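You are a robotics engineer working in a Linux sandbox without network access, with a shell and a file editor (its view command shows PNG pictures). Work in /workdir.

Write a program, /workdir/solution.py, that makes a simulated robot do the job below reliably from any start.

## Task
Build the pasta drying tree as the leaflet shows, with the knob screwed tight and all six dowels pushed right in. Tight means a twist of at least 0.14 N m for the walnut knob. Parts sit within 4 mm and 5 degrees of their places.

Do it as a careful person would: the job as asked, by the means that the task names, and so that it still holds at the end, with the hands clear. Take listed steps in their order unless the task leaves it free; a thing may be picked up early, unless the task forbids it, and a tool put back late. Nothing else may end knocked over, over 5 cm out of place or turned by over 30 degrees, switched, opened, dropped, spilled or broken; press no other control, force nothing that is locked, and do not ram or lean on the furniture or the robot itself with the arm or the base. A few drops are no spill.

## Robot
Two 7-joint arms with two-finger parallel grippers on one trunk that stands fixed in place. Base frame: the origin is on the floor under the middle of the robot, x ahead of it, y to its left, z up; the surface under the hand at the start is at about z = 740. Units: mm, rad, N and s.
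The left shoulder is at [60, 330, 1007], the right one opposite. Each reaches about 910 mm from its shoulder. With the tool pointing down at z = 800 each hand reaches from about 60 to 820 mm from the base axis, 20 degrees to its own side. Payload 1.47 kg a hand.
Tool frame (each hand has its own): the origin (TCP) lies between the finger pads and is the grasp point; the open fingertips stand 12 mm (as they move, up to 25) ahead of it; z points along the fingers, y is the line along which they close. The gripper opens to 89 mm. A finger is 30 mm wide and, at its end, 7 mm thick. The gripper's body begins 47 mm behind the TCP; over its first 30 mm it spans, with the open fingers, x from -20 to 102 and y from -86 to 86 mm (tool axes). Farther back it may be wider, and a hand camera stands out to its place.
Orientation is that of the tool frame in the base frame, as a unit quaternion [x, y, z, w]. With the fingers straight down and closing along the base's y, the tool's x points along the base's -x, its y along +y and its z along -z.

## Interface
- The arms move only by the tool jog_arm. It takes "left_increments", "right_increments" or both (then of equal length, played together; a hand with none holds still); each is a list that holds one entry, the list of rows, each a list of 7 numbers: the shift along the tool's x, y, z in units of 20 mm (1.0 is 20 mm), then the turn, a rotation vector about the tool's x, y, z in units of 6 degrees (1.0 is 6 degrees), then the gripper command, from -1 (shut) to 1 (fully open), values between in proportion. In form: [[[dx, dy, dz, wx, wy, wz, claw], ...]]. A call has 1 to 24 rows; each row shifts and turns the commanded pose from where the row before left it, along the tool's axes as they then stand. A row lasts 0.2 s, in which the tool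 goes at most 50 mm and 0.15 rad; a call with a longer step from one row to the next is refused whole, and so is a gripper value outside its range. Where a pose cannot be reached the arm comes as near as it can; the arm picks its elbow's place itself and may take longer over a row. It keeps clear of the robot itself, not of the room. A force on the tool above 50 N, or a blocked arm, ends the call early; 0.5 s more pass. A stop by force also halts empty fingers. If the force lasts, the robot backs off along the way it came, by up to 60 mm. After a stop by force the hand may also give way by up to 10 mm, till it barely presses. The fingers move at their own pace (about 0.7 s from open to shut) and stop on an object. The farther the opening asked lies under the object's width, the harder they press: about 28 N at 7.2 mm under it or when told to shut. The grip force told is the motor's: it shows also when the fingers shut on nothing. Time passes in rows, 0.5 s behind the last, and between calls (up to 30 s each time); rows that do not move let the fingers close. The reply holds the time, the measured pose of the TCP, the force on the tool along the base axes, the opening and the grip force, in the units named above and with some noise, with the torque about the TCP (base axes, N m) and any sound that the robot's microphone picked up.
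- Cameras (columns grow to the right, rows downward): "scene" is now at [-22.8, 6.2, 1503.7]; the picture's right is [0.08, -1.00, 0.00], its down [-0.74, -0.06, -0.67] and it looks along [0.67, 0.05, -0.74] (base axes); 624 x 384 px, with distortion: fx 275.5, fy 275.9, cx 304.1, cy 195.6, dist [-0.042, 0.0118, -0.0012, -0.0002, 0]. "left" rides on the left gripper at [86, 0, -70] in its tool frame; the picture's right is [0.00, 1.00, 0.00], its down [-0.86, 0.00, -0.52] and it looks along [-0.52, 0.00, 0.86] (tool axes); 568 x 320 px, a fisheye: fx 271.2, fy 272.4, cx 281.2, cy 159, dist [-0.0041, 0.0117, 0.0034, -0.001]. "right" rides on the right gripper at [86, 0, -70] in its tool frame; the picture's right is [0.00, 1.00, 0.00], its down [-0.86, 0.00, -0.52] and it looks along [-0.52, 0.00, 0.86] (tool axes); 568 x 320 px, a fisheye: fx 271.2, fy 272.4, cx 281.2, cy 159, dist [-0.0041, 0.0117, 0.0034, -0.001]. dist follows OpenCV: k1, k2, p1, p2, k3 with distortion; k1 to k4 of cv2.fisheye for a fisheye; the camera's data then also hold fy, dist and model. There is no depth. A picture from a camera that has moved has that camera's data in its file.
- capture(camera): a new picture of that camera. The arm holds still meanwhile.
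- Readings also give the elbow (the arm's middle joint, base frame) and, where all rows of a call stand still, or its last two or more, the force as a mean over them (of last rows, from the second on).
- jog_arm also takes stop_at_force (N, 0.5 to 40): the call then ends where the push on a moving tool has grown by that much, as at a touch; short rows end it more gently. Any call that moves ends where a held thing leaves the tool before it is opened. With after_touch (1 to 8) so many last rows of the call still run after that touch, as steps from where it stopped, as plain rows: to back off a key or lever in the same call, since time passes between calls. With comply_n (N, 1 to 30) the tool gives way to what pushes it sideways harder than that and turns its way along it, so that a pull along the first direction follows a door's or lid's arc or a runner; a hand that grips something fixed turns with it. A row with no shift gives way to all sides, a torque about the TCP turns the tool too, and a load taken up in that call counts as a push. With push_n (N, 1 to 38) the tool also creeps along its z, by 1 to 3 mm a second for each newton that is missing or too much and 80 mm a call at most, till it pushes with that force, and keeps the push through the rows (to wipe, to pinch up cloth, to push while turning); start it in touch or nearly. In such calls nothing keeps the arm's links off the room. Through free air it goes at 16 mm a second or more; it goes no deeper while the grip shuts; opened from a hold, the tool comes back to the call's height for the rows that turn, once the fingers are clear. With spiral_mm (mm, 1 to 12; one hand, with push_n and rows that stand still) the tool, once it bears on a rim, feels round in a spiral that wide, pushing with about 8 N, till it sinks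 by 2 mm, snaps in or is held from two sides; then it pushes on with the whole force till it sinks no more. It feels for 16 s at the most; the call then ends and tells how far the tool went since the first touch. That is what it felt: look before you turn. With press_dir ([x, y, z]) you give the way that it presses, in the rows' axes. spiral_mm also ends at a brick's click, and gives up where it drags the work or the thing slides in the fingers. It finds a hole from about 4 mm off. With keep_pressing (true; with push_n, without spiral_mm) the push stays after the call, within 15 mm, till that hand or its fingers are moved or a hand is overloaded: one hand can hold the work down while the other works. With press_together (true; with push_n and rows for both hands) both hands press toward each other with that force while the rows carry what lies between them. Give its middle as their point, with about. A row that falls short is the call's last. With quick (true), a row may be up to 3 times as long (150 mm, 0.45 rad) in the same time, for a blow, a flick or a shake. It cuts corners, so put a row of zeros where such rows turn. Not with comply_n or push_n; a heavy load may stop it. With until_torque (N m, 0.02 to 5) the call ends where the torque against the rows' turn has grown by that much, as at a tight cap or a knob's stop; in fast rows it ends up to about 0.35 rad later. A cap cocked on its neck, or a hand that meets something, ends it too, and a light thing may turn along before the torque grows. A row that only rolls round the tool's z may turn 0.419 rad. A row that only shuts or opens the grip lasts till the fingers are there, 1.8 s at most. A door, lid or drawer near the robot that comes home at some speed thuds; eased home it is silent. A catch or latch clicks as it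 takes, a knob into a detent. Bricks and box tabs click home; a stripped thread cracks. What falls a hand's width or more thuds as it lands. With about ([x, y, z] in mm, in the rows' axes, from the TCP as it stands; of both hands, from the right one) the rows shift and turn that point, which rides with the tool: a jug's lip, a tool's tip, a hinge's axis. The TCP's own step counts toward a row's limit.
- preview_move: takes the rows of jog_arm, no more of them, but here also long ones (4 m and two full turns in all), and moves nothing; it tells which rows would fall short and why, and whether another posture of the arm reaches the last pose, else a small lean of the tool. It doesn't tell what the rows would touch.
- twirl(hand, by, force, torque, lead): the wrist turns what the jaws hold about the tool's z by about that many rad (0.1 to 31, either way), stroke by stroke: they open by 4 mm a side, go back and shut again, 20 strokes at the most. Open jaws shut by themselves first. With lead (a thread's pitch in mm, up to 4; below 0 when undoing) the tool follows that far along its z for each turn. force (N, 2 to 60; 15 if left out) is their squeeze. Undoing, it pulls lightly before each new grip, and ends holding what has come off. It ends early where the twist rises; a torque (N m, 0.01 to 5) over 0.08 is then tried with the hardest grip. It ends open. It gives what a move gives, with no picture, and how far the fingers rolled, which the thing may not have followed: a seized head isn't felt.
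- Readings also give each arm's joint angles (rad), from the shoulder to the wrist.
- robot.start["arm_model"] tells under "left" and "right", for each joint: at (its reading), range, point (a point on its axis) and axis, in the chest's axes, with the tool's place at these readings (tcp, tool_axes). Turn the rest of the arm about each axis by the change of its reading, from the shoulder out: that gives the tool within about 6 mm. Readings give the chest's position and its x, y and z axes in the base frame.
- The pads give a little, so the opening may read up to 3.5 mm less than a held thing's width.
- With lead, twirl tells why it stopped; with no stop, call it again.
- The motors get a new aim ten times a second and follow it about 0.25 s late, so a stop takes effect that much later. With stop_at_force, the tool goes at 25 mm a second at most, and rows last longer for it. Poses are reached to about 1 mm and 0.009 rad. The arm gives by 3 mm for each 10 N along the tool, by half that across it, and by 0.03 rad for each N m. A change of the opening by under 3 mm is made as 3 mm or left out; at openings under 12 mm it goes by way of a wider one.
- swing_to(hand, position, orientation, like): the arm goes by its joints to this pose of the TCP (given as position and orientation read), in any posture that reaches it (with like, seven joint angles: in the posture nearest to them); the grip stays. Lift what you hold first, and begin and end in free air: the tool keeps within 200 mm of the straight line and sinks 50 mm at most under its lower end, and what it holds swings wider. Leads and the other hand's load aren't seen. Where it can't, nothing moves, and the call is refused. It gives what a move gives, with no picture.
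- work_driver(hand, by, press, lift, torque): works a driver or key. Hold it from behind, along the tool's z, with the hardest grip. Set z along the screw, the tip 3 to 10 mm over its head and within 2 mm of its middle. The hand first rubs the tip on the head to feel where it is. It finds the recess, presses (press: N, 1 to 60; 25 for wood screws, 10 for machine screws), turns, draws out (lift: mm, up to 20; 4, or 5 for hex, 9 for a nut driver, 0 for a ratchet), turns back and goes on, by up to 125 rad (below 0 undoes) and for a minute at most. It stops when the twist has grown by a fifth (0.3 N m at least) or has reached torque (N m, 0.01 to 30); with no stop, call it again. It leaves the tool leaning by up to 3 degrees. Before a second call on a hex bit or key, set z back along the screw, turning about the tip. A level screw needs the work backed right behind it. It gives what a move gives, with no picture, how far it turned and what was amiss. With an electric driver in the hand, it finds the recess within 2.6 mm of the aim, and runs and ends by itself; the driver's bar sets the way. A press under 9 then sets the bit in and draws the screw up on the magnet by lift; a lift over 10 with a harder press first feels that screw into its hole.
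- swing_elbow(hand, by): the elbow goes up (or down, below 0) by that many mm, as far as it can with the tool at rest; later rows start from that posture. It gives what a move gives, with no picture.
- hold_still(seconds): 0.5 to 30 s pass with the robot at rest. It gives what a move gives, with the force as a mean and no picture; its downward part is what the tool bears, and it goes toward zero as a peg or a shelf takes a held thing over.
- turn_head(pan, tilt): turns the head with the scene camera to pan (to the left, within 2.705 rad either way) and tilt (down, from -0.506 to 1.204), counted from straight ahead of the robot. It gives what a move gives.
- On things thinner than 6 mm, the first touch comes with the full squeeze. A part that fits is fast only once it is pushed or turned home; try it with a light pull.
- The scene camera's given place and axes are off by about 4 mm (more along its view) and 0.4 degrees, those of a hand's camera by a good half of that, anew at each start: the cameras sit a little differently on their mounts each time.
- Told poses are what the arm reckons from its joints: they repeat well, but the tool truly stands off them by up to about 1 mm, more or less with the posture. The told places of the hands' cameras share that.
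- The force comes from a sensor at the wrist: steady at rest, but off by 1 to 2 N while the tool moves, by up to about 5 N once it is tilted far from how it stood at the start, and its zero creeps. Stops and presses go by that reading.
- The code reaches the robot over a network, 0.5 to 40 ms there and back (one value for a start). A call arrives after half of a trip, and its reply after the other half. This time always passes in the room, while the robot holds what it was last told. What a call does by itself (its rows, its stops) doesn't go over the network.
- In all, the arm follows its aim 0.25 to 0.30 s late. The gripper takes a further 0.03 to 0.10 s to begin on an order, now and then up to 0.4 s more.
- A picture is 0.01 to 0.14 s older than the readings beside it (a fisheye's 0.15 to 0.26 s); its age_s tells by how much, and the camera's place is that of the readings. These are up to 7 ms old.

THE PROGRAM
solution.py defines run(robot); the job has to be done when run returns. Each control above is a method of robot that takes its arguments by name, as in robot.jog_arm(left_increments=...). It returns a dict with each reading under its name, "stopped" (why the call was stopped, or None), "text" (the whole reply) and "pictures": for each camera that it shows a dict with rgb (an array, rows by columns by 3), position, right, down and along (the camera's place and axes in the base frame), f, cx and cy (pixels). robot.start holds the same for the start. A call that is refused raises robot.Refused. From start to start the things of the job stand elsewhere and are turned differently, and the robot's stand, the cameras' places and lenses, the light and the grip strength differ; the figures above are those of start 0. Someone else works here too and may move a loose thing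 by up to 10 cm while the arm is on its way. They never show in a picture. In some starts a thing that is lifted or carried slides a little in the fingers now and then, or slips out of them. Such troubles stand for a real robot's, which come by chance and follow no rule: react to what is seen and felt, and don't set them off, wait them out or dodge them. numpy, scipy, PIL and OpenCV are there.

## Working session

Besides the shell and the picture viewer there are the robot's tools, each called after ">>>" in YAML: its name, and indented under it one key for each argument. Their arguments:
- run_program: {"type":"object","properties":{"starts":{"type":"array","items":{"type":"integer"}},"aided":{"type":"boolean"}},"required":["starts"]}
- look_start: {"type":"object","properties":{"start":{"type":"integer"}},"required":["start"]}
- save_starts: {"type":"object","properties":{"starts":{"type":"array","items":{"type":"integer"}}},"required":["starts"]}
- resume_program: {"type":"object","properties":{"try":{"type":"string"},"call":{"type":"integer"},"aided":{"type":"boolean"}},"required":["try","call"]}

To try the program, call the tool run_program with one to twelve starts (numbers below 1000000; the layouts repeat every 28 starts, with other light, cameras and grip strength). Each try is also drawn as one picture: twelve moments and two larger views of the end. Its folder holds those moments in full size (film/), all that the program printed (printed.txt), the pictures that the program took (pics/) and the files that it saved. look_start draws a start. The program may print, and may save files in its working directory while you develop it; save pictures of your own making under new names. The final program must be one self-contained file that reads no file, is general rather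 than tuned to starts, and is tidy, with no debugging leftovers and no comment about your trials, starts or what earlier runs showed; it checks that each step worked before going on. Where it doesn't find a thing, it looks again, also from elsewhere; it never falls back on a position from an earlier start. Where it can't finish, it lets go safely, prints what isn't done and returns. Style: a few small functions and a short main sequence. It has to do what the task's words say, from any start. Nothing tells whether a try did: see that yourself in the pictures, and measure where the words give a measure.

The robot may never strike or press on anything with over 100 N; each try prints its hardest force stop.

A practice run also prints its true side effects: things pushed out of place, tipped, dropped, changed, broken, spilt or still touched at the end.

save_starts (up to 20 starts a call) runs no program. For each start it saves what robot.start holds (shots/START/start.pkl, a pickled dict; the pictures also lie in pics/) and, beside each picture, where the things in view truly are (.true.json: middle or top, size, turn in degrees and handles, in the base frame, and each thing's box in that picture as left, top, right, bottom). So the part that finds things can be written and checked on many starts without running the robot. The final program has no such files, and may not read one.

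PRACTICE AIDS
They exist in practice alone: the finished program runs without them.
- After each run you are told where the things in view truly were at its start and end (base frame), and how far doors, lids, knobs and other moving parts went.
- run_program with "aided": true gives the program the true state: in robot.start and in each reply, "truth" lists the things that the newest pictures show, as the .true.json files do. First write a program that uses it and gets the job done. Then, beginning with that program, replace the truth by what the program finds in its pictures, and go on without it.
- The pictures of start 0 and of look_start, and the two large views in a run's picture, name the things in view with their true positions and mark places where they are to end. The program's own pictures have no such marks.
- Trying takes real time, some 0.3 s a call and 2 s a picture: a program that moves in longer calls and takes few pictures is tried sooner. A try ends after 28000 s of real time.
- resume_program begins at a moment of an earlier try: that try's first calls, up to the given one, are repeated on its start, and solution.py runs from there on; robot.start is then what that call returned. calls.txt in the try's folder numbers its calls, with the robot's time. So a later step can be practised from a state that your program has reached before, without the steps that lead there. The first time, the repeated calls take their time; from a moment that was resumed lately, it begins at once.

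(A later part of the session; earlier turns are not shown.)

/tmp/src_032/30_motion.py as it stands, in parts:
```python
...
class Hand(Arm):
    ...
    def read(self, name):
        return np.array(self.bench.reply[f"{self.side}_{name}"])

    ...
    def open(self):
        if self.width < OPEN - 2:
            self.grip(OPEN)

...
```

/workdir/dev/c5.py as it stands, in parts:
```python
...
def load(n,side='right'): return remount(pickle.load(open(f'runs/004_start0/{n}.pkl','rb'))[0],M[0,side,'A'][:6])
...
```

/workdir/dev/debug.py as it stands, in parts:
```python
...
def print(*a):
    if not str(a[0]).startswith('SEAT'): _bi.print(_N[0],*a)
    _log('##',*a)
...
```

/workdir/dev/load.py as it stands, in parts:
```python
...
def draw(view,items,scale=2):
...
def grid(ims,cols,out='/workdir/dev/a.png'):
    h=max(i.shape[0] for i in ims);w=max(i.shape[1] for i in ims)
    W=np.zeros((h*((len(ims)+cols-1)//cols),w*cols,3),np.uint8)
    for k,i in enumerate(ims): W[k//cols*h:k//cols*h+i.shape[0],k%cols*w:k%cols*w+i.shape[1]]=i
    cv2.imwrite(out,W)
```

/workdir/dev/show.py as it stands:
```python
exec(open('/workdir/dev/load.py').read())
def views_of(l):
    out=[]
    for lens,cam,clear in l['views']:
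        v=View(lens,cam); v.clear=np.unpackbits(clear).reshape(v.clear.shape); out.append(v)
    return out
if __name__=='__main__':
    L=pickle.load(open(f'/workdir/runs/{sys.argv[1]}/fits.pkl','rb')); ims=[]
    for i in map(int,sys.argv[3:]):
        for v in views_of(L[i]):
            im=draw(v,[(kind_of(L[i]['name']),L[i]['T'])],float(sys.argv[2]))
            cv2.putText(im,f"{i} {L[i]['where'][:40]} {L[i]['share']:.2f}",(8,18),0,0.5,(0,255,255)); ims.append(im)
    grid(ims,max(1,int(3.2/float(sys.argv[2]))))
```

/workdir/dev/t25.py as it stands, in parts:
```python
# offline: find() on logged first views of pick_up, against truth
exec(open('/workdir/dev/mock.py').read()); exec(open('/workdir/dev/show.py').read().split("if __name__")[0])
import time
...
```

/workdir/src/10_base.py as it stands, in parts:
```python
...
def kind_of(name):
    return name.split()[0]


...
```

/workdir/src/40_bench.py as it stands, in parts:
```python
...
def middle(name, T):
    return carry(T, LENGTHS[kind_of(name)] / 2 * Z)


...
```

>>> run_program:
  starts: [300,301,302,303,304,305,306,307,308,309,310,311]
  aided: true

```text
start 300: the program ran to its end; ended at 336 s after 217 calls; force stops 0; side effects: none; picture: runs/033_start300/film.png
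truly, at the start (base frame, mm): marble foot middle [674.0, -326.0, 772.0], turned 149.0 degrees; beech post middle [487.0, -472.0, 753.0], turned 81.0 degrees; six-sided hub middle [565.0, -44.0, 758.0], turned -176.0 degrees; birch dowel middle [543.0, 133.0, 757.0], turned 1.0 degrees; birch dowel middle [583.0, 134.0, 757.0], turned 1.0 degrees; birch dowel middle [623.0, 134.0, 757.0], turned 1.0 degrees; birch dowel middle [664.0, 135.0, 757.0], turned -179.0 degrees; birch dowel middle [703.0, 136.0, 757.0], turned 1.0 degrees; birch dowel middle [743.0, 137.0, 757.0], turned 1.0 degrees; walnut knob middle [573.0, -503.0, 758.0], turned 112.0 degrees; dowel rest middle [643.0, 135.0, 748.0], turned -89.0 degrees
truly, at the end (base frame, mm): marble foot middle [673.0, -327.0, 772.0], turned 150.0 degrees; beech post middle [673.0, -327.0, 922.0], turned 90.0 degrees; six-sided hub middle [673.0, -327.0, 1052.0], turned 92.0 degrees; birch dowel middle [543.0, 133.0, 757.0], turned 1.0 degrees; birch dowel middle [583.0, 134.0, 757.0], turned 1.0 degrees; birch dowel middle [623.0, 134.0, 757.0], turned 1.0 degrees; birch dowel middle [664.0, 135.0, 757.0], turned -179.0 degrees; birch dowel middle [703.0, 136.0, 757.0], turned 1.0 degrees; birch dowel middle [743.0, 137.0, 757.0], turned 1.0 degrees; walnut knob middle [573.0, -503.0, 758.0], turned 112.0 degrees
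17 [('post', 2), ('hub', 4), ('hub', 3)]
34 INJECTED DROP post [ 498. -418.  838.]
34 Setback: the post has slipped out of the fingers
116 INJECTED DROP hub [ 598. -210.  998.]
116 Setback: the hub has slipped out of the fingers
151 INJECTED DROP hub [ 624. -219.  920.]
151 Setback: the hub has slipped out of the fingers
217 The drying tree is built.

start 301: the program ran to its end; ended at 312 s after 213 calls; force stops 0; side effects: none; picture: runs/033_start301/film.png
truly, at the start (base frame, mm): marble foot middle [721.0, 88.0, 772.0], turned 94.0 degrees; beech post middle [544.0, -147.0, 753.0], turned 94.0 degrees; six-sided hub middle [529.0, 88.0, 758.0], turned 53.0 degrees; birch dowel middle [534.0, 339.0, 757.0], turned -11.0 degrees; birch dowel middle [574.0, 331.0, 757.0], turned -11.0 degrees; birch dowel middle [613.0, 323.0, 757.0], turned -11.0 degrees; birch dowel middle [654.0, 316.0, 757.0], turned 169.0 degrees; birch dowel middle [692.0, 308.0, 757.0], turned -11.0 degrees; birch dowel middle [731.0, 301.0, 757.0], turned -11.0 degrees; walnut knob middle [773.0, -74.0, 758.0], turned 150.0 degrees; dowel rest middle [633.0, 319.0, 748.0], turned -101.0 degrees
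truly, at the end (base frame, mm): marble foot middle [721.0, 88.0, 772.0], turned 94.0 degrees; beech post middle [721.0, 88.0, 922.0], turned 33.0 degrees; six-sided hub middle [721.0, 88.0, 1052.0], turned 152.0 degrees; birch dowel middle [534.0, 339.0, 757.0], turned -11.0 degrees; birch dowel middle [574.0, 331.0, 757.0], turned -11.0 degrees; birch dowel middle [613.0, 323.0, 757.0], turned -11.0 degrees; birch dowel middle [654.0, 316.0, 757.0], turned 169.0 degrees; birch dowel middle [692.0, 308.0, 757.0], turned -11.0 degrees; birch dowel middle [731.0, 301.0, 757.0], turned -11.0 degrees; walnut knob middle [773.0, -74.0, 758.0], turned 150.0 degrees
16 [('hub', 3), ('hub', 4)]
77 INJECTED DROP hub [577.  59. 848.]
77 Setback: the hub has slipped out of the fingers
115 INJECTED DROP hub [ 653. -170.  843.]
115 Setback: the hub has slipped out of the fingers
213 The drying tree is built.

start 302: the program ran to its end; ended at 339 s after 236 calls; force stops 0; side effects: none; picture: runs/033_start302/film.png
truly, at the start (base frame, mm): marble foot middle [631.0, -133.0, 772.0], turned 2.0 degrees; beech post middle [514.0, -429.0, 753.0], turned 85.0 degrees; six-sided hub middle [824.0, -470.0, 758.0], turned 147.0 degrees; birch dowel middle [542.0, 140.0, 757.0], turned 5.0 degrees; birch dowel middle [582.0, 144.0, 757.0], turned 5.0 degrees; birch dowel middle [621.0, 148.0, 757.0], turned 5.0 degrees; birch dowel middle [663.0, 152.0, 757.0], turned -175.0 degrees; birch dowel middle [701.0, 155.0, 757.0], turned 5.0 degrees; birch dowel middle [741.0, 159.0, 757.0], turned 5.0 degrees; walnut knob middle [795.0, -150.0, 758.0], turned 71.0 degrees; dowel rest middle [642.0, 150.0, 748.0], turned -85.0 degrees
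truly, at the end (base frame, mm): marble foot middle [631.0, -133.0, 772.0], turned 2.0 degrees; beech post middle [631.0, -133.0, 922.0], turned -57.0 degrees; six-sided hub middle [631.0, -133.0, 1052.0], turned -174.0 degrees; birch dowel middle [542.0, 140.0, 757.0], turned 5.0 degrees; birch dowel middle [582.0, 144.0, 757.0], turned 5.0 degrees; birch dowel middle [621.0, 148.0, 757.0], turned 5.0 degrees; birch dowel middle [663.0, 152.0, 757.0], turned -175.0 degrees; birch dowel middle [701.0, 155.0, 757.0], turned 5.0 degrees; birch dowel middle [741.0, 159.0, 757.0], turned 5.0 degrees; walnut knob middle [795.0, -150.0, 758.0], turned 71.0 degrees
18 [('post', 2), ('hub', 3), ('hub', 4)]
43 INJECTED DROP post [ 519. -375.  838.]
43 Setback: the post has slipped out of the fingers
112 INJECTED DROP hub [ 828. -357.  950.]
112 Setback: the hub has slipped out of the fingers
161 INJECTED DROP hub [ 749. -316.  964.]
161 Setback: the hub has slipped out of the fingers
236 The drying tree is built.

start 303: the program ran to its end; ended at 420 s after 291 calls; force stops 0; side effects: none; picture: runs/033_start303/film.png
truly, at the start (base frame, mm): marble foot middle [638.0, -68.0, 772.0], turned 80.0 degrees; beech post middle [615.0, -399.0, 753.0], turned 96.0 degrees; six-sided hub middle [799.0, -289.0, 758.0], turned 104.0 degrees; birch dowel middle [561.0, 250.0, 757.0], turned -8.0 degrees; birch dowel middle [601.0, 244.0, 757.0], turned -8.0 degrees; birch dowel middle [641.0, 239.0, 757.0], turned -8.0 degrees; birch dowel middle [681.0, 233.0, 757.0], turned 172.0 degrees; birch dowel middle [720.0, 227.0, 757.0], turned -8.0 degrees; birch dowel middle [759.0, 222.0, 757.0], turned -8.0 degrees; walnut knob middle [808.0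, -101.0, 758.0], turned 39.0 degrees; dowel rest middle [661.0, 236.0, 748.0], turned -98.0 degrees
truly, at the end (base frame, mm): marble foot middle [635.0, -68.0, 772.0], turned 82.0 degrees; beech post middle [635.0, -68.0, 922.0], turned -38.0 degrees; six-sided hub middle [635.0, -68.0, 1052.0], turned 19.0 degrees; birch dowel middle [561.0, 250.0, 757.0], turned -8.0 degrees; birch dowel middle [601.0, 244.0, 757.0], turned -8.0 degrees; birch dowel middle [641.0, 239.0, 757.0], turned -8.0 degrees; birch dowel middle [681.0, 233.0, 757.0], turned 172.0 degrees; birch dowel middle [720.0, 227.0, 757.0], turned -8.0 degrees; birch dowel middle [759.0, 222.0, 757.0], turned -8.0 degrees; walnut knob middle [808.0, -101.0, 758.0], turned 39.0 degrees
16 [('hub', 3), ('hub', 4)]
35 Setback: the post has slipped out of the fingers
113 INJECTED DROP hub [ 787. -316.  843.]
113 Setback: the hub has slipped out of the fingers
162 INJECTED DROP hub [ 741. -355.  865.]
162 Setback: the hub has slipped out of the fingers
217 Setback: the hub has slipped out of the fingers
291 The drying tree is built.

start 304: the program ran to its end; ended at 333 s after 220 calls; force stops 0; side effects: tree post was dropped, not set down; tree hub was dropped, not set down; picture: runs/033_start304/film.png
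truly, at the start (base frame, mm): marble foot middle [592.0, 73.0, 772.0], turned 88.0 degrees; beech post middle [404.0, -187.0, 753.0], turned 101.0 degrees; six-sided hub middle [613.0, -372.0, 758.0], turned -153.0 degrees; birch dowel middle [454.0, 335.0, 757.0], turned 3.0 degrees; birch dowel middle [494.0, 337.0, 757.0], turned 3.0 degrees; birch dowel middle [534.0, 339.0, 757.0], turned 3.0 degrees; birch dowel middle [575.0, 342.0, 757.0], turned -177.0 degrees; birch dowel middle [614.0, 344.0, 757.0], turned 3.0 degrees; birch dowel middle [654.0, 346.0, 757.0], turned 3.0 degrees; walnut knob middle [574.0, -178.0, 758.0], turned -106.0 degrees; dowel rest middle [555.0, 340.0, 748.0], turned -87.0 degrees
truly, at the end (base frame, mm): marble foot middle [590.0, 73.0, 772.0], turned 88.0 degrees; beech post middle [590.0, 73.0, 922.0], turned 88.0 degrees; six-sided hub middle [590.0, 72.0, 1052.0], turned -152.0 degrees; birch dowel middle [454.0, 335.0, 757.0], turned 3.0 degrees; birch dowel middle [494.0, 337.0, 757.0], turned 3.0 degrees; birch dowel middle [534.0, 339.0, 757.0], turned 3.0 degrees; birch dowel middle [575.0, 342.0, 757.0], turned -177.0 degrees; birch dowel middle [614.0, 344.0, 757.0], turned 3.0 degrees; birch dowel middle [654.0, 346.0, 757.0], turned 3.0 degrees; walnut knob middle [574.0, -178.0, 758.0], turned -106.0 degrees
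17 [('post', 4), ('hub', 4), ('hub', 4)]
37 INJECTED DROP post [ 602. -144.  873.]
37 Setback: the post has slipped out of the fingers
120 INJECTED DROP hub [ 633. -268.  915.]
120 Setback: the hub has slipped out of the fingers
158 INJECTED DROP hub [ 640. -211.  905.]
158 Setback: the hub has slipped out of the fingers
220 The drying tree is built.

start 305: the program ran to its end; ended at 567 s after 387 calls; force stops 0; side effects: none; picture: runs/033_start305/film.png
truly, at the start (base frame, mm): marble foot middle [597.0, -4.0, 772.0], turned 90.0 degrees; beech post middle [508.0, -266.0, 753.0], turned 89.0 degrees; six-sided hub middle [605.0, -356.0, 758.0], turned -143.0 degrees; birch dowel middle [500.0, 234.0, 757.0], turned 32.0 degrees; birch dowel middle [534.0, 255.0, 757.0], turned 32.0 degrees; birch dowel middle [568.0, 276.0, 757.0], turned 32.0 degrees; birch dowel middle [603.0, 298.0, 757.0], turned -148.0 degrees; birch dowel middle [636.0, 318.0, 757.0], turned 32.0 degrees; birch dowel middle [670.0, 339.0, 757.0], turned 32.0 degrees; walnut knob middle [776.0, -285.0, 758.0], turned -31.0 degrees; dowel rest middle [586.0, 287.0, 748.0], turned -58.0 degrees
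truly, at the end (base frame, mm): marble foot middle [597.0, -4.0, 772.0], turned 90.0 degrees; beech post middle [597.0, -4.0, 922.0], turned 91.0 degrees; six-sided hub middle [597.0, -4.0, 1052.0], turned -89.0 degrees; birch dowel middle [500.0, 234.0, 757.0], turned 32.0 degrees; birch dowel middle [534.0, 255.0, 757.0], turned 32.0 degrees; birch dowel middle [568.0, 276.0, 757.0], turned 32.0 degrees; birch dowel middle [603.0, 298.0, 757.0], turned -148.0 degrees; birch dowel middle [636.0, 318.0, 757.0], turned 32.0 degrees; birch dowel middle [670.0, 339.0, 757.0], turned 32.0 degrees; walnut knob middle [776.0, -285.0, 758.0], turned -31.0 degrees
16 [('post', 2), ('hub', 3), ('hub', 4)]
31 Setback: the post has slipped out of the fingers
62 INJECTED DROP post [ 509. -209.  838.]
62 Setback: the post has slipped out of the fingers
144 INJECTED DROP hub [ 609. -256.  867.]
144 Setback: the hub has slipped out of the fingers
181 INJECTED DROP hub [548. -99. 990.]
181 Setback: the hub has slipped out of the fingers
239 Setback: the table is not in view
313 Setback: the hub does not stay in place
332 Setback: the hub is not where it was
387 The drying tree is built.

start 306: the program ran to its end; ended at 451 s after 312 calls; force stops 0; side effects: none; picture: runs/033_start306/film.png
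truly, at the start (base frame, mm): marble foot middle [675.0, 24.0, 772.0], turned -24.0 degrees; beech post middle [474.0, -307.0, 753.0], turned 95.0 degrees; six-sided hub middle [651.0, -200.0, 758.0], turned 152.0 degrees; birch dowel middle [562.0, 270.0, 757.0], turned 20.0 degrees; birch dowel middle [600.0, 284.0, 757.0], turned 20.0 degrees; birch dowel middle [637.0, 297.0, 757.0], turned 20.0 degrees; birch dowel middle [676.0, 311.0, 757.0], turned -160.0 degrees; birch dowel middle [713.0, 324.0, 757.0], turned 20.0 degrees; birch dowel middle [750.0, 338.0, 757.0], turned 20.0 degrees; walnut knob middle [701.0, -356.0, 758.0], turned 126.0 degrees; dowel rest middle [657.0, 304.0, 748.0], turned -70.0 degrees
truly, at the end (base frame, mm): marble foot middle [674.0, 23.0, 772.0], turned -24.0 degrees; beech post middle [674.0, 23.0, 922.0], turned 36.0 degrees; six-sided hub middle [674.0, 23.0, 1052.0], turned -146.0 degrees; birch dowel middle [562.0, 270.0, 757.0], turned 20.0 degrees; birch dowel middle [600.0, 284.0, 757.0], turned 20.0 degrees; birch dowel middle [637.0, 297.0, 757.0], turned 20.0 degrees; birch dowel middle [676.0, 311.0, 757.0], turned -160.0 degrees; birch dowel middle [713.0, 324.0, 757.0], turned 20.0 degrees; birch dowel middle [750.0, 338.0, 757.0], turned 20.0 degrees; walnut knob middle [701.0, -356.0, 758.0], turned 126.0 degrees
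17 [('hub', 3), ('hub', 4)]
76 INJECTED DROP hub [ 659. -194.  858.]
76 Setback: the hub has slipped out of the fingers
113 INJECTED DROP hub [ 711. -144.  913.]
113 Setback: the hub has slipped out of the fingers
149 Setback: the hub is not where it was
183 Setback: the hub is not where it was
217 Setback: the hub is not where it was
312 The drying tree is built.

start 307: the program ran to its end; ended at 266 s after 165 calls; force stops 0; side effects: none; picture: runs/033_start307/film.png
truly, at the start (base frame, mm): marble foot middle [657.0, 36.0, 772.0], turned -50.0 degrees; beech post middle [599.0, -266.0, 753.0], turned 86.0 degrees; six-sided hub middle [812.0, -196.0, 758.0], turned 115.0 degrees; birch dowel middle [594.0, 307.0, 757.0], turned 17.0 degrees; birch dowel middle [632.0, 318.0, 757.0], turned 17.0 degrees; birch dowel middle [670.0, 330.0, 757.0], turned 17.0 degrees; birch dowel middle [710.0, 343.0, 757.0], turned -163.0 degrees; birch dowel middle [747.0, 354.0, 757.0], turned 17.0 degrees; birch dowel middle [785.0, 366.0, 757.0], turned 17.0 degrees; walnut knob middle [694.0, -338.0, 758.0], turned 163.0 degrees; dowel rest middle [690.0, 336.0, 748.0], turned -73.0 degrees
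truly, at the end (base frame, mm): marble foot middle [656.0, 35.0, 772.0], turned -50.0 degrees; beech post middle [656.0, 34.0, 922.0], turned 70.0 degrees; six-sided hub middle [657.0, 34.0, 1052.0], turned -168.0 degrees; birch dowel middle [594.0, 307.0, 757.0], turned 17.0 degrees; birch dowel middle [632.0, 318.0, 757.0], turned 17.0 degrees; birch dowel middle [670.0, 330.0, 757.0], turned 17.0 degrees; birch dowel middle [710.0, 343.0, 757.0], turned -163.0 degrees; birch dowel middle [747.0, 354.0, 757.0], turned 17.0 degrees; birch dowel middle [785.0, 366.0, 757.0], turned 17.0 degrees; walnut knob middle [694.0, -338.0, 758.0], turned 163.0 degrees
17 [('hub', 3), ('hub', 3)]
69 INJECTED DROP hub [ 776. -171.  840.]
69 Setback: the hub has slipped out of the fingers
103 INJECTED DROP hub [ 742. -174.  837.]
103 Setback: the hub has slipped out of the fingers
165 The drying tree is built.

start 308: the program ran to its end; ended at 326 s after 212 calls; force stops 0; side effects: none; picture: runs/033_start308/film.png
truly, at the start (base frame, mm): marble foot middle [598.0, 57.0, 772.0], turned -100.0 degrees; beech post middle [647.0, -217.0, 753.0], turned 102.0 degrees; six-sided hub middle [780.0, -83.0, 758.0], turned 51.0 degrees; birch dowel middle [562.0, 335.0, 757.0], turned -5.0 degrees; birch dowel middle [602.0, 332.0, 757.0], turned -5.0 degrees; birch dowel middle [642.0, 328.0, 757.0], turned -5.0 degrees; birch dowel middle [683.0, 325.0, 757.0], turned 175.0 degrees; birch dowel middle [721.0, 321.0, 757.0], turned -5.0 degrees; birch dowel middle [761.0, 318.0, 757.0], turned -5.0 degrees; walnut knob middle [734.0, -250.0, 758.0], turned -46.0 degrees; dowel rest middle [662.0, 326.0, 748.0], turned -95.0 degrees
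truly, at the end (base frame, mm): marble foot middle [597.0, 55.0, 772.0], turned -100.0 degrees; beech post middle [597.0, 56.0, 922.0], turned 20.0 degrees; six-sided hub middle [596.0, 56.0, 1052.0], turned 82.0 degrees; birch dowel middle [562.0, 335.0, 757.0], turned -5.0 degrees; birch dowel middle [602.0, 332.0, 757.0], turned -5.0 degrees; birch dowel middle [642.0, 328.0, 757.0], turned -5.0 degrees; birch dowel middle [683.0, 325.0, 757.0], turned 175.0 degrees; birch dowel middle [721.0, 321.0, 757.0], turned -5.0 degrees; birch dowel middle [761.0, 318.0, 757.0], turned -5.0 degrees; walnut knob middle [734.0, -250.0, 758.0], turned -46.0 degrees
17 [('hub', 4), ('hub', 4)]
78 INJECTED DROP hub [696. -35. 977.]
78 Setback: the hub has slipped out of the fingers
115 INJECTED DROP hub [690. -44. 938.]
115 Setback: the hub has slipped out of the fingers
212 The drying tree is built.

start 309: the program ran to its end; ended at 306 s after 208 calls; force stops 0; side effects: none; picture: runs/033_start309/film.png
truly, at the start (base frame, mm): marble foot middle [739.0, -99.0, 772.0], turned -106.0 degrees; beech post middle [605.0, -378.0, 753.0], turned 99.0 degrees; six-sided hub middle [538.0, -117.0, 758.0], turned 71.0 degrees; birch dowel middle [569.0, 215.0, 757.0], turned 18.0 degrees; birch dowel middle [607.0, 227.0, 757.0], turned 18.0 degrees; birch dowel middle [645.0, 239.0, 757.0], turned 18.0 degrees; birch dowel middle [684.0, 252.0, 757.0], turned -162.0 degrees; birch dowel middle [721.0, 264.0, 757.0], turned 18.0 degrees; birch dowel middle [759.0, 276.0, 757.0], turned 18.0 degrees; walnut knob middle [687.0, -361.0, 758.0], turned -29.0 degrees; dowel rest middle [665.0, 245.0, 748.0], turned -72.0 degrees
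truly, at the end (base frame, mm): marble foot middle [739.0, -99.0, 772.0], turned -106.0 degrees; beech post middle [739.0, -99.0, 922.0], turned 13.0 degrees; six-sided hub middle [739.0, -99.0, 1052.0], turned 132.0 degrees; birch dowel middle [569.0, 215.0, 757.0], turned 18.0 degrees; birch dowel middle [607.0, 227.0, 757.0], turned 18.0 degrees; birch dowel middle [645.0, 239.0, 757.0], turned 18.0 degrees; birch dowel middle [684.0, 252.0, 757.0], turned -162.0 degrees; birch dowel middle [721.0, 264.0, 757.0], turned 18.0 degrees; birch dowel middle [759.0, 276.0, 757.0], turned 18.0 degrees; walnut knob middle [687.0, -361.0, 758.0], turned -29.0 degrees
17 [('hub', 3), ('hub', 3)]
73 INJECTED DROP hub [ 598. -158.  866.]
73 Setback: the hub has slipped out of the fingers
108 INJECTED DROP hub [ 638. -276.  868.]
108 Setback: the hub has slipped out of the fingers
208 The drying tree is built.

start 310: the program ran to its end; ended at 325 s after 214 calls; force stops 0; side effects: none; picture: runs/033_start310/film.png
truly, at the start (base frame, mm): marble foot middle [627.0, -56.0, 772.0], turned -87.0 degrees; beech post middle [610.0, -445.0, 753.0], turned 108.0 degrees; six-sided hub middle [760.0, -340.0, 758.0], turned 20.0 degrees; birch dowel middle [499.0, 172.0, 757.0], turned 11.0 degrees; birch dowel middle [538.0, 180.0, 757.0], turned 11.0 degrees; birch dowel middle [577.0, 187.0, 757.0], turned 11.0 degrees; birch dowel middle [618.0, 195.0, 757.0], turned -169.0 degrees; birch dowel middle [656.0, 202.0, 757.0], turned 11.0 degrees; birch dowel middle [695.0, 209.0, 757.0], turned 11.0 degrees; walnut knob middle [748.0, -191.0, 758.0], turned 55.0 degrees; dowel rest middle [598.0, 191.0, 748.0], turned -79.0 degrees
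truly, at the end (base frame, mm): marble foot middle [624.0, -58.0, 772.0], turned -86.0 degrees; beech post middle [624.0, -58.0, 922.0], turned 34.0 degrees; six-sided hub middle [624.0, -58.0, 1052.0], turned -28.0 degrees; birch dowel middle [499.0, 172.0, 757.0], turned 11.0 degrees; birch dowel middle [538.0, 180.0, 757.0], turned 11.0 degrees; birch dowel middle [577.0, 187.0, 757.0], turned 11.0 degrees; birch dowel middle [618.0, 195.0, 757.0], turned -169.0 degrees; birch dowel middle [656.0, 202.0, 757.0], turned 11.0 degrees; birch dowel middle [695.0, 209.0, 757.0], turned 11.0 degrees; walnut knob middle [748.0, -191.0, 758.0], turned 55.0 degrees
17 [('post', 2), ('hub', 4), ('hub', 4)]
34 INJECTED DROP post [ 593. -392.  838.]
34 Setback: the post has slipped out of the fingers
113 INJECTED DROP hub [ 758. -428.  891.]
113 Setback: the hub has slipped out of the fingers
150 INJECTED DROP hub [ 718. -277.  877.]
150 Setback: the hub has slipped out of the fingers
214 The drying tree is built.

start 311: the program ran to its end; ended at 515 s after 341 calls; force stops 0; side effects: none; picture: runs/033_start311/film.png
truly, at the start (base frame, mm): marble foot middle [626.0, -81.0, 772.0], turned 169.0 degrees; beech post middle [596.0, -411.0, 753.0], turned 73.0 degrees; six-sided hub middle [736.0, -305.0, 758.0], turned -71.0 degrees; birch dowel middle [544.0, 193.0, 757.0], turned -11.0 degrees; birch dowel middle [583.0, 185.0, 757.0], turned -11.0 degrees; birch dowel middle [622.0, 177.0, 757.0], turned -11.0 degrees; birch dowel middle [663.0, 169.0, 757.0], turned 169.0 degrees; birch dowel middle [701.0, 161.0, 757.0], turned -11.0 degrees; birch dowel middle [740.0, 153.0, 757.0], turned -11.0 degrees; walnut knob middle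 [695.0, -418.0, 758.0], turned -162.0 degrees
truly, at the end (base frame, mm): marble foot middle [626.0, -81.0, 772.0], turned 169.0 degrees; beech post middle [626.0, -81.0, 922.0], turned 49.0 degrees; six-sided hub middle [758.0, -243.0, 780.0], turned -123.0 degrees; birch dowel middle [544.0, 193.0, 757.0], turned -11.0 degrees; birch dowel middle [583.0, 185.0, 757.0], turned -11.0 degrees; birch dowel middle [622.0, 177.0, 757.0], turned -11.0 degrees; birch dowel middle [663.0, 169.0, 757.0], turned 169.0 degrees; birch dowel middle [701.0, 161.0, 757.0], turned -11.0 degrees; birch dowel middle [740.0, 153.0, 757.0], turned -11.0 degrees; walnut knob middle [695.0, -418.0, 758.0], turned -162.0 degrees
16 [('post', 2), ('hub', 4), ('hub', 4)]
31 Setback: the post has slipped out of the fingers
63 INJECTED DROP post [ 595. -350.  838.]
63 Setback: the post has slipped out of the fingers
141 INJECTED DROP hub [ 781. -254.  969.]
141 Setback: the hub has slipped out of the fingers
161 Setback: the hub is not where it was
182 Setback: the hub is not where it was
203 Setback: the hub is not where it was
224 Setback: the hub is not where it was
245 Setback: the hub is not where it was
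266 Setback: the hub is not where it was
287 Setback: the hub is not where it was
308 Setback: the hub is not where it was
329 Setback: the hub is not where it was
341 Not done: hub, knob, dowels
```

```bash
cd /workdir && for s in 300 301 302 303 304 305 306 307 308 309 310 311; do echo "== $s $(grep truth runs/033_start$s/log.txt | grep -o 'hub \[[^;]*;' | sed -e 's/hub \[[^,]*,[^,]*, //' -e 's/\] [-0-9]*//' | uniq | tr '\n' ' ')"; grep "SEAT top" runs/033_start$s/log.txt | sed -e 's/## SEAT top//' -e 's/\(\.[0-9]\)[0-9]*/\1/g' | tr '\n' ';'; echo; done; grep -n "SEAT post\|SEAT hub" runs/033_start30[34]/log.txt; sed -n 30,42p runs/033_start304/calls.txt | cut -c1-260;  sed -n 30,38p runs/033_start300/calls.txt | cut -c1-260
```

```text
== 300 758/0; 1057/0; 1057/1; 1118/1; 1052/0; 
100  125.1 235.8 [0.2 0.1 1. ];135  122.2 223.1 [0.2 0.1 1. ];170  149.9 203.7 [0.1 0.2 1. ];
== 301 758/0; 758/180; 780/90; 1058/0; 1119/0; 1052/0; 
61  125.3 206.1 [ 0.1 -0.2  1. ];97  428.9 426.9 [-0.2 -0.   1. ];137  375.3 217.1 [ 0.2 -0.2  1. ];169  286.3 350.5 [ 0.5  0.4 -0.8];
== 302 758/0; 1058/0; 1118/1; 1052/0; 
99  113.8 218.7 [0.4 0.3 0.9];147  219.7 329.4 [ 0.4 -0.2  0.9];195  101.4 201.7 [0.2 0.  1. ];
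== 303 758/0; 1056/0; 1121/0; 1052/0; 
99  206.9 195.3 [ 0.4 -0.2  0.9];148  251.5 287.5 [0.4 0.2 0.9];198  264.0 293.7 [0.1 0.2 1. ];253  185.6 195.8 [ 0.1 -0.2  1. ];
== 304 758/0; 1057/0; 1117/1; 1052/0; 
102  110.3 116.1 [ 0.1 -0.2  1. ];142  133.7 162.5 [0.1 0.2 1. ];179  159.1 181.0 [0.1 0.1 1. ];
== 305 758/0; 758/180; 780/90; 1058/0; 1119/1; 1052/0; 
129  200.1 254.9 [0.2 0.  1. ];164  156.4 203.4 [ 0.1 -0.1  1. ];200  289.8 193.6 [ 0.1 -0.1  1. ];231  353.3 354.4 [ 0.5  0.4 -0.8];256  186.0 426.4 [ 0.8  0.2 -0.6];349  109.1 343.9 [ 0.8 -0.5  0.3];
== 306 758/0; 772/22; 1057/1; 1118/2; 1052/0; 
60  173.1 201.9 [0.1 0.2 1. ];96  224.5 255.8 [ 0.1 -0.2  1. ];264  37.3 295.1 [0.4 0.4 0.8];
== 307 758/0; 1057/0; 1117/0; 1052/0; 
55  97.1 174.2 [ 0.4 -0.3  0.9];89  113.8 190.1 [0.4 0.  0.9];122  147.5 174.8 [0.2 0.  1. ];
== 308 758/0; 780/90; 1059/180; 1113/179; 1052/180; 
63  153.8 236.4 [ 0.5 -0.3  0.8];97  166.5 171.2 [ 0.1 -0.1  1. ];135  214.1 204.4 [0.1 0.1 1. ];166  121.7 423.7 [ 0.6 -0.  -0.8];
== 309 758/0; 780/90; 1058/1; 1112/1; 1052/0; 
57  128.2 130.1 [0.2 0.1 1. ];91  157.3 145.4 [0.1 0.2 1. ];127  142.2 135.2 [0.1 0.1 1. ];162  360.2 284.5 [ 0.5  0.3 -0.8];
== 310 758/0; 1057/0; 1118/1; 1052/0; 
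95  209.0 200.9 [ 0.1 -0.1  1. ];133  156.5 249.7 [ 0.5 -0.1  0.9];170  162.9 234.4 [0.2 0.  1. ];
== 311 758/0; 780/90; 
124  110.6 221.7 [0.2 0.1 1. ];
runs/033_start303/log.txt:120:85 ## SEAT post [ 1.   1.6 -2.1] [-0.4  0.7  3.4]
runs/033_start303/log.txt:383:278 ## SEAT hub [ 0.3  0.3 -2.2] [-0.2 -0.9 -0.2]
runs/033_start304/log.txt:127:91 ## SEAT post [-2.3 -0.4 -0.4] [-0.5  2.1  1.8]
runs/033_start304/log.txt:308:208 ## SEAT hub [ 0.5  0.2 -0.3] [ 0.3 -0.  -0.5]
30 39.8 s jog_arm
31 39.8 s capture
32 41.4 s jog_arm
33 43.6 s jog_arm
34 44.9 s swing_to
35 46.0 s swing_to
36 47.5 s jog_arm
37 49.3 s jog_arm
38 50.7 s jog_arm
39 52.6 s jog_arm
40 54.2 s jog_arm
41 56.2 s jog_arm
42 57.3 s swing_to
30 38.3 s capture
31 40.1 s jog_arm
32 42.3 s jog_arm
33 43.9 s jog_arm
34 45.7 s jog_arm
35 47.1 s jog_arm
36 49.1 s jog_arm
37 50.7 s jog_arm
38 52.9 s jog_arm
```

```bash
cd /workdir && for r in "34 40" "86 94" "117 122" "204 211"; do C=330 dev/lt 033_start304 $r | grep -v " FIT \|truth"; echo; done; C=330 dev/lt 033_start300 113 118 | grep -v " FIT \|truth"; grep -c "heard" runs/033_start30*/log.txt
```

```text
37 ## INJECTED DROP post swing<travel<hold_over<push_on [ 602.3 -144.3  873.2]
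37 ## Setback: the post has slipped out of the fingers
38 t51/1.5 jog_arm l grip<let_go<free_hands  [ 329.8  619.8 1080. ] F [-2.2  1.3 -0.7] M [-0.14, -0.31, -0.19] w 88.8  
39 t53/2.8 jog_arm l go<let_go<free_hands  [ 309.1  598.8 1174.3] F [-1.6  1.6 -1.1] M [-0.16, -0.24, -0.17] w 88.8  
40 t54/1.5 jog_arm r grip<let_go<free_hands  [ 602.6 -144.1  873.2] F [ 0.6  0.  -0.2] M [0.0, 0.05, 0.01] w 22.0  

86 t116/3.6 jog_arm r go<hold_over<push_on  [578.1  66.9 959.4] F [ 2.7  0.9 -1.5] M [-0.03, 0.09, 0.08] w 30.0  
88 t117/1.7 jog_arm r go<hold_over<push_on  [578.   66.7 945.5] F [ 2.7  0.9 -1.4] M [-0.04, 0.1, 0.09] w 30.0  
89 t118/1.7 jog_arm r go<hold_over<push_on  [578.1  66.8 945.5] F [ 2.6  1.2 -1.3] M [-0.04, 0.11, 0.04] w 30.0  
90 t138/32.4 jog_arm r press<push_on {'push_n': 20, 'press_dir': [-0.97, -0.0, 0.26], 'spiral_mm': 4} [576.4  64.4 900.3] F [7.7 8.2 4.6] M [0.23, -0.39, 0.1] w 30.0  the right tool went since the first touch: [-2.0, -2.0, -0.9]
91 t139/2.3 hold_still r push_on  [576.1  64.2 900.3] F [6.8 9.  5.7] M [0.11, -0.1, -0.16] w 30.0  
91 ## SEAT post [-2.3 -0.4 -0.4] [-0.5  2.1  1.8]
92 t141/2.4 jog_arm r grip<let_go<push_on  [576.2  64.3 900.3] F [ 2.7  1.1 -0.3] M [-0.01, 0.05, 0.07] w 51.6  
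93 t143/2.2 jog_arm r go<let_go<push_on  [524.5  31.2 950.5] F [ 2.7  1.3 -0.1] M [-0.04, 0.08, 0.03] w 51.6  
93 == STEP 2 push_on cpu7 pic19 hub
94 t145/1.4 jog_arm r grip<open<find_hub_top<take<push_on  [524.6  31.3 950.5] F [ 2.8  1.3 -0.3] M [-0.02, 0.06, 0.05] w 88.8  

120 ## INJECTED DROP hub swing<travel<hold_over<push_on [ 633.  -268.4  915.3]
120 ## Setback: the hub has slipped out of the fingers
121 t182/1.3 jog_arm l grip<let_go<free_hands  [ 329.8  619.9 1080. ] F [-2.3  1.4 -1. ] M [-0.14, -0.33, -0.2] w 88.8  
122 t184/1.9 jog_arm l go<let_go<free_hands  [ 308.7  599.  1174.4] F [-1.9  1.7 -0.7] M [-0.19, -0.27, -0.19] w 88.8  

205 t294/2.9 jog_arm r go<hold_over<push_on  [ 589.7   72.8 1112.2] F [ 1.7  1.1 -1.4] M [-0.1, 0.14, -0.11] w 80.0  
206 t295/2.2 jog_arm r go<hold_over<push_on  [ 589.6   72.2 1111.8] F [ 1.9  1.1 -1.3] M [-0.1, 0.17, -0.11] w 80.0  
207 t315/53.6 jog_arm r press<push_on {'push_n': 20, 'press_dir': [-0.78, 0.0, 0.63], 'spiral_mm': 4} [ 590.    72.1 1061.4] F [1.7 0.2 7.1] M [-0.21, 0.26, -0.03] w 80.0  the right tool went since the first touch: [0.3, -0.6, -0.3]
208 t316/2.9 hold_still r push_on  [ 590.1   72.2 1061.4] F [1.6 0.4 7.2] M [-0.23, 0.23, -0.1] w 80.0  
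208 ## SEAT hub [ 0.5  0.2 -0.3] [ 0.3 -0.  -0.5]
209 t318/3.1 jog_arm r grip<let_go<push_on  [ 590.1   72.2 1061.4] F [ 1.7  0.9 -0.3] M [-0.08, 0.14, -0.09] w 88.8  
210 t320/1.8 jog_arm r go<let_go<push_on  [ 542.4   72.7 1134.8] F [ 1.8  1.2 -0.4] M [-0.12, 0.12, -0.12] w 88.8  
210 == STEP 3 screw_knob cpu13 pic39

116 ## INJECTED DROP hub swing<travel<hold_over<push_on [ 598.3 -209.5  998.5]
116 ## Setback: the hub has slipped out of the fingers
117 t179/1.5 jog_arm l grip<let_go<free_hands  [ 330.   619.9 1080. ] F [-0.2 -0.2  0.1] M [0.01, -0.02, 0.0] w 88.8  
118 t181/2.4 jog_arm l go<let_go<free_hands  [ 308.2  598.5 1174.4] F [ 0.2 -0.1  0.3] M [-0.01, 0.06, 0.02] w 88.8  
runs/033_start300/log.txt:0
runs/033_start301/log.txt:0
runs/033_start302/log.txt:0
runs/033_start303/log.txt:2
runs/033_start304/log.txt:0
runs/033_start305/log.txt:0
runs/033_start306/log.txt:0
runs/033_start307/log.txt:0
runs/033_start308/log.txt:0
runs/033_start309/log.txt:0
```

```bash
cd /workdir && python - <<'E'
exec(open('/workdir/dev/show.py').read().split("if __name__")[0])
ims=[]
for s,c in ((308,166),(309,162),(305,231),(311,161),(306,149),(306,183),(305,256),(305,300)):
    L=pickle.load(open(f'runs/033_start{s}/fits.pkl','rb'))
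    c=min({l['call'] for l in L},key=lambda k:abs(k-c))
    l=max((l for l in L if l['call']==c),key=lambda l:l['share'])
    im=draw(views_of(l)[0],[(kind_of(l['name']),l['T'])],0.9); cv2.putText(im,f"{s} {c} {l['share']:.2f}",(8,18),0,0.6,(0,255,255)); ims.append(im)
    print(s,c,middle('hub',l['T']),l['T'][:3,2],[(t['centre'],t['yaw'],t['tilt']) for t in l['truth'] if 'hub' in t['name']])
grid(ims,3)
E
```

```text
308 166 [ 614.52 -402.12  780.  ] [-0.78  0.63  0.  ] [([614.0, -404.0, 780.0], -47.0, 90)]
309 162 [ 568.45 -469.49  780.  ] [-1.   -0.02 -0.  ] [([569.0, -470.0, 780.0], -88.0, 90)]
305 231 [ 559.37 -461.72  781.38] [-0.04  1.    0.  ] [([559.0, -462.0, 780.0], -90.0, 90)]
311 161 [ 759.43 -243.3   780.  ] [-0.87  0.49  0.  ] [([758.0, -243.0, 780.0], -123.0, 90)]
306 149 [ 764.18 -554.66  774.15] [-0.06 -0.31  0.95] [([662.0, -87.0, 772.0], -39.0, 22)]
306 183 [ 730.82 -355.09  780.  ] [-0.57  0.82  0.  ] [([662.0, -87.0, 772.0], -39.0, 22)]
305 256 [ 568.08 -458.88  779.99] [ 0.01  1.   -0.  ] [([568.0, -459.0, 780.0], -91.0, 90)]
305 299 [ 567.24 -459.91  780.  ] [ 0.19  0.98 -0.  ] [([567.0, -460.0, 780.0], -100.0, 90)]
```

View /workdir/dev/a.png

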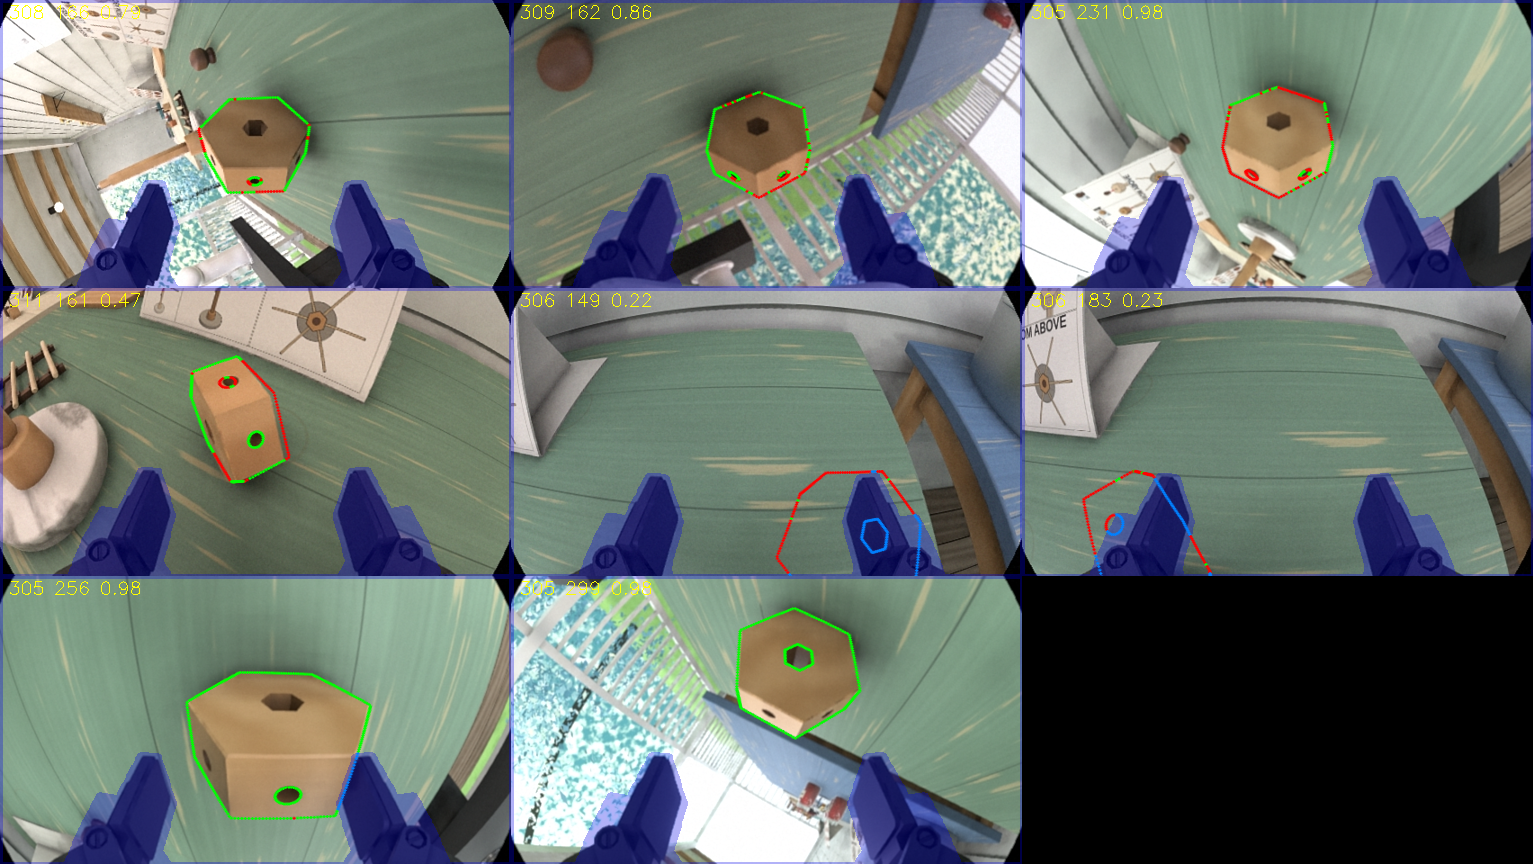

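```bash
cd /workdir && for r in runs/031* runs/033*; do echo "$r $(grep 'press<push_on' $r/log.txt | awk '{print ($0~/STOP/)?"S":"-"}' | tr -d '\n') $(grep -il 'dropped' $r/*.txt)"; done; cat runs/033_start304/printed.txt | tail -3; grep "SEAT sighting hub\|Setback" runs/033_start306/log.txt; grep -A3 "table is not" runs/033_start305/log.txt | head; C=200 dev/lt 033_start305 228 262 | grep -v FIT | cut -c1-170
```

```text
runs/031_start171 -- 
runs/031_start174 S- 
runs/031_start192 S- 
runs/031_start193 S- 
runs/031_start196 S- 
runs/031_start197 -- 
runs/031_start198 S- 
runs/031_start203 -- 
runs/031_start209 S- 
runs/031_start212 S- 
runs/031_start214 -- 
runs/031_start222 -- 
runs/033_start300 -- 
runs/033_start301 S- 
runs/033_start302 S- 
runs/033_start303 -- 
runs/033_start304 -- 
runs/033_start305 S- 
runs/033_start306 -- 
runs/033_start307 -- 
runs/033_start308 -- 
runs/033_start309 S- 
runs/033_start310 -- 
runs/033_start311 S 
158 INJECTED DROP hub [ 640. -211.  905.]
158 Setback: the hub has slipped out of the fingers
220 The drying tree is built.
17 ## SEAT sighting hub 0.91 [ 640. -200.  740.] 0.0
76 ## Setback: the hub has slipped out of the fingers
90 ## SEAT sighting hub 0.9 [ 645. -215.  740.] 0.0
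113 ## Setback: the hub has slipped out of the fingers
127 ## SEAT sighting hub 0.5 [960. 560. 740.] 0.0
129 ## SEAT sighting hub 0.52 [667.5 -95.  740. ] 0.0
142 ## SEAT sighting hub 0.63 [ 862.5 -497.5  740. ] 0.0
149 ## Setback: the hub is not where it was
162 ## SEAT sighting hub 0.51 [672.5 -92.5 740. ] 0.0
164 ## SEAT sighting hub 0.48 [850.  327.5 740. ] 0.0
177 ## SEAT sighting hub 0.56 [ 835.  -427.5  740. ] 0.0
183 ## Setback: the hub is not where it was
196 ## SEAT sighting hub 0.51 [667.5 -92.5 740. ] 0.0
198 ## SEAT sighting hub 0.52 [665. -95. 740.] 0.0
211 ## SEAT sighting hub 0.61 [ 862.5 -502.5  740. ] 0.0
217 ## Setback: the hub is not where it was
230 ## SEAT sighting hub 0.5 [960.  557.5 740. ] 0.0
232 ## SEAT sighting hub 0.49 [957.5 557.5 740. ] 0.0
245 ## SEAT sighting hub 0.54 [995.  347.5 740. ] 0.0
258 ## SEAT sighting hub 0.61 [667.5 -82.5 740. ] 0.0
239 ## Setback: the table is not in view
240 t328/1.4 jog_arm l grip<let_go<free_hands  [ 329.9  619.9 1079.9] F [-0.1  0.2 -0.5] M [0.01, -0.07, 0.0] w 88.7  
241 t330/2.0 jog_arm l go<let_go<free_hands  [ 308.6  598.5 1174. ] F [-0.1 -0.1 -0.1] M [0.02, -0.04, 0.01] w 88.7  
242 t332/1.9 jog_arm r grip<let_go<free_hands  [ 530.2 -414.9  871.1] F [ 0.  -0.3 -0.5] M [0.0, 0.0, -0.01] w 88.7  
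228 t316/2.1 jog_arm r go<let_go<put_down<take<push_on  [ 534.  -500.   867.5] F [-0.4 -0.4 -0.6] M [0.09, -0.11, 0.0] w 88.7  
231    truth right foot [597, -4, 772] 90/0; post [597, -4, 922] 90/0; hub [559, -462, 780] -90/90; knob [776, -285, 758] -31/0
231 ## SEAT top 353.34375 354.4178 [ 0.5  0.4 -0.8]
239    truth right foot [597, -4, 772] 90/0; post [597, -4, 922] 90/0; hub [559, -462, 780] -90/90; knob [776, -285, 758] -31/0
239 ## Setback: the table is not in view
240 t328/1.4 jog_arm l grip<let_go<free_hands  [ 329.9  619.9 1079.9] F [-0.1  0.2 -0.5] M [0.01, -0.07, 0.0] w 88.7  
241 t330/2.0 jog_arm l go<let_go<free_hands  [ 308.6  598.5 1174. ] F [-0.1 -0.1 -0.1] M [0.02, -0.04, 0.01] w 88.7  
242 t332/1.9 jog_arm r grip<let_go<free_hands  [ 530.2 -414.9  871.1] F [ 0.  -0.3 -0.5] M [0.0, 0.0, -0.01] w 88.7  
243 t334/1.8 jog_arm r go<let_go<free_hands  [ 504.9 -377.1  952.4] F [ 0.2 -0.3 -0.7] M [-0.02, 0.01, -0.03] w 88.7  
250 t344/0.9 turn_head r outlooks<survey {'pan': 0, 'tilt': 0.85} [ 330.  -620.1 1079.6] F [ 0.   0.2 -0.8] M [-0.05, -0.02, -0.03] w 88.7  
251    truth scene foot [597, -4, 772] 90/0; post [597, -4, 922] 90/0; hub [559, -462, 780] -90/90; knob [776, -285, 758] -31/0
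251 ## SEAT sighting foot 0.93 [600.   -2.5 740. ] 0.0
251 ## SEAT sighting rest 0.98 [592.5 295.  740. ] 122.0
251 ## SEAT sighting hub 0.78 [ 580.  -467.5  740. ] 0.0
251 ## SEAT sighting knob 0.86 [ 787.5 -282.5  740. ] 0.0
256    truth right foot [597, -4, 772] 90/0; post [597, -4, 922] 90/0; hub [568, -459, 780] -91/90; knob [776, -285, 758] -31/0
256 ## SEAT top 186.03897 426.40253 [ 0.8  0.2 -0.6]
```

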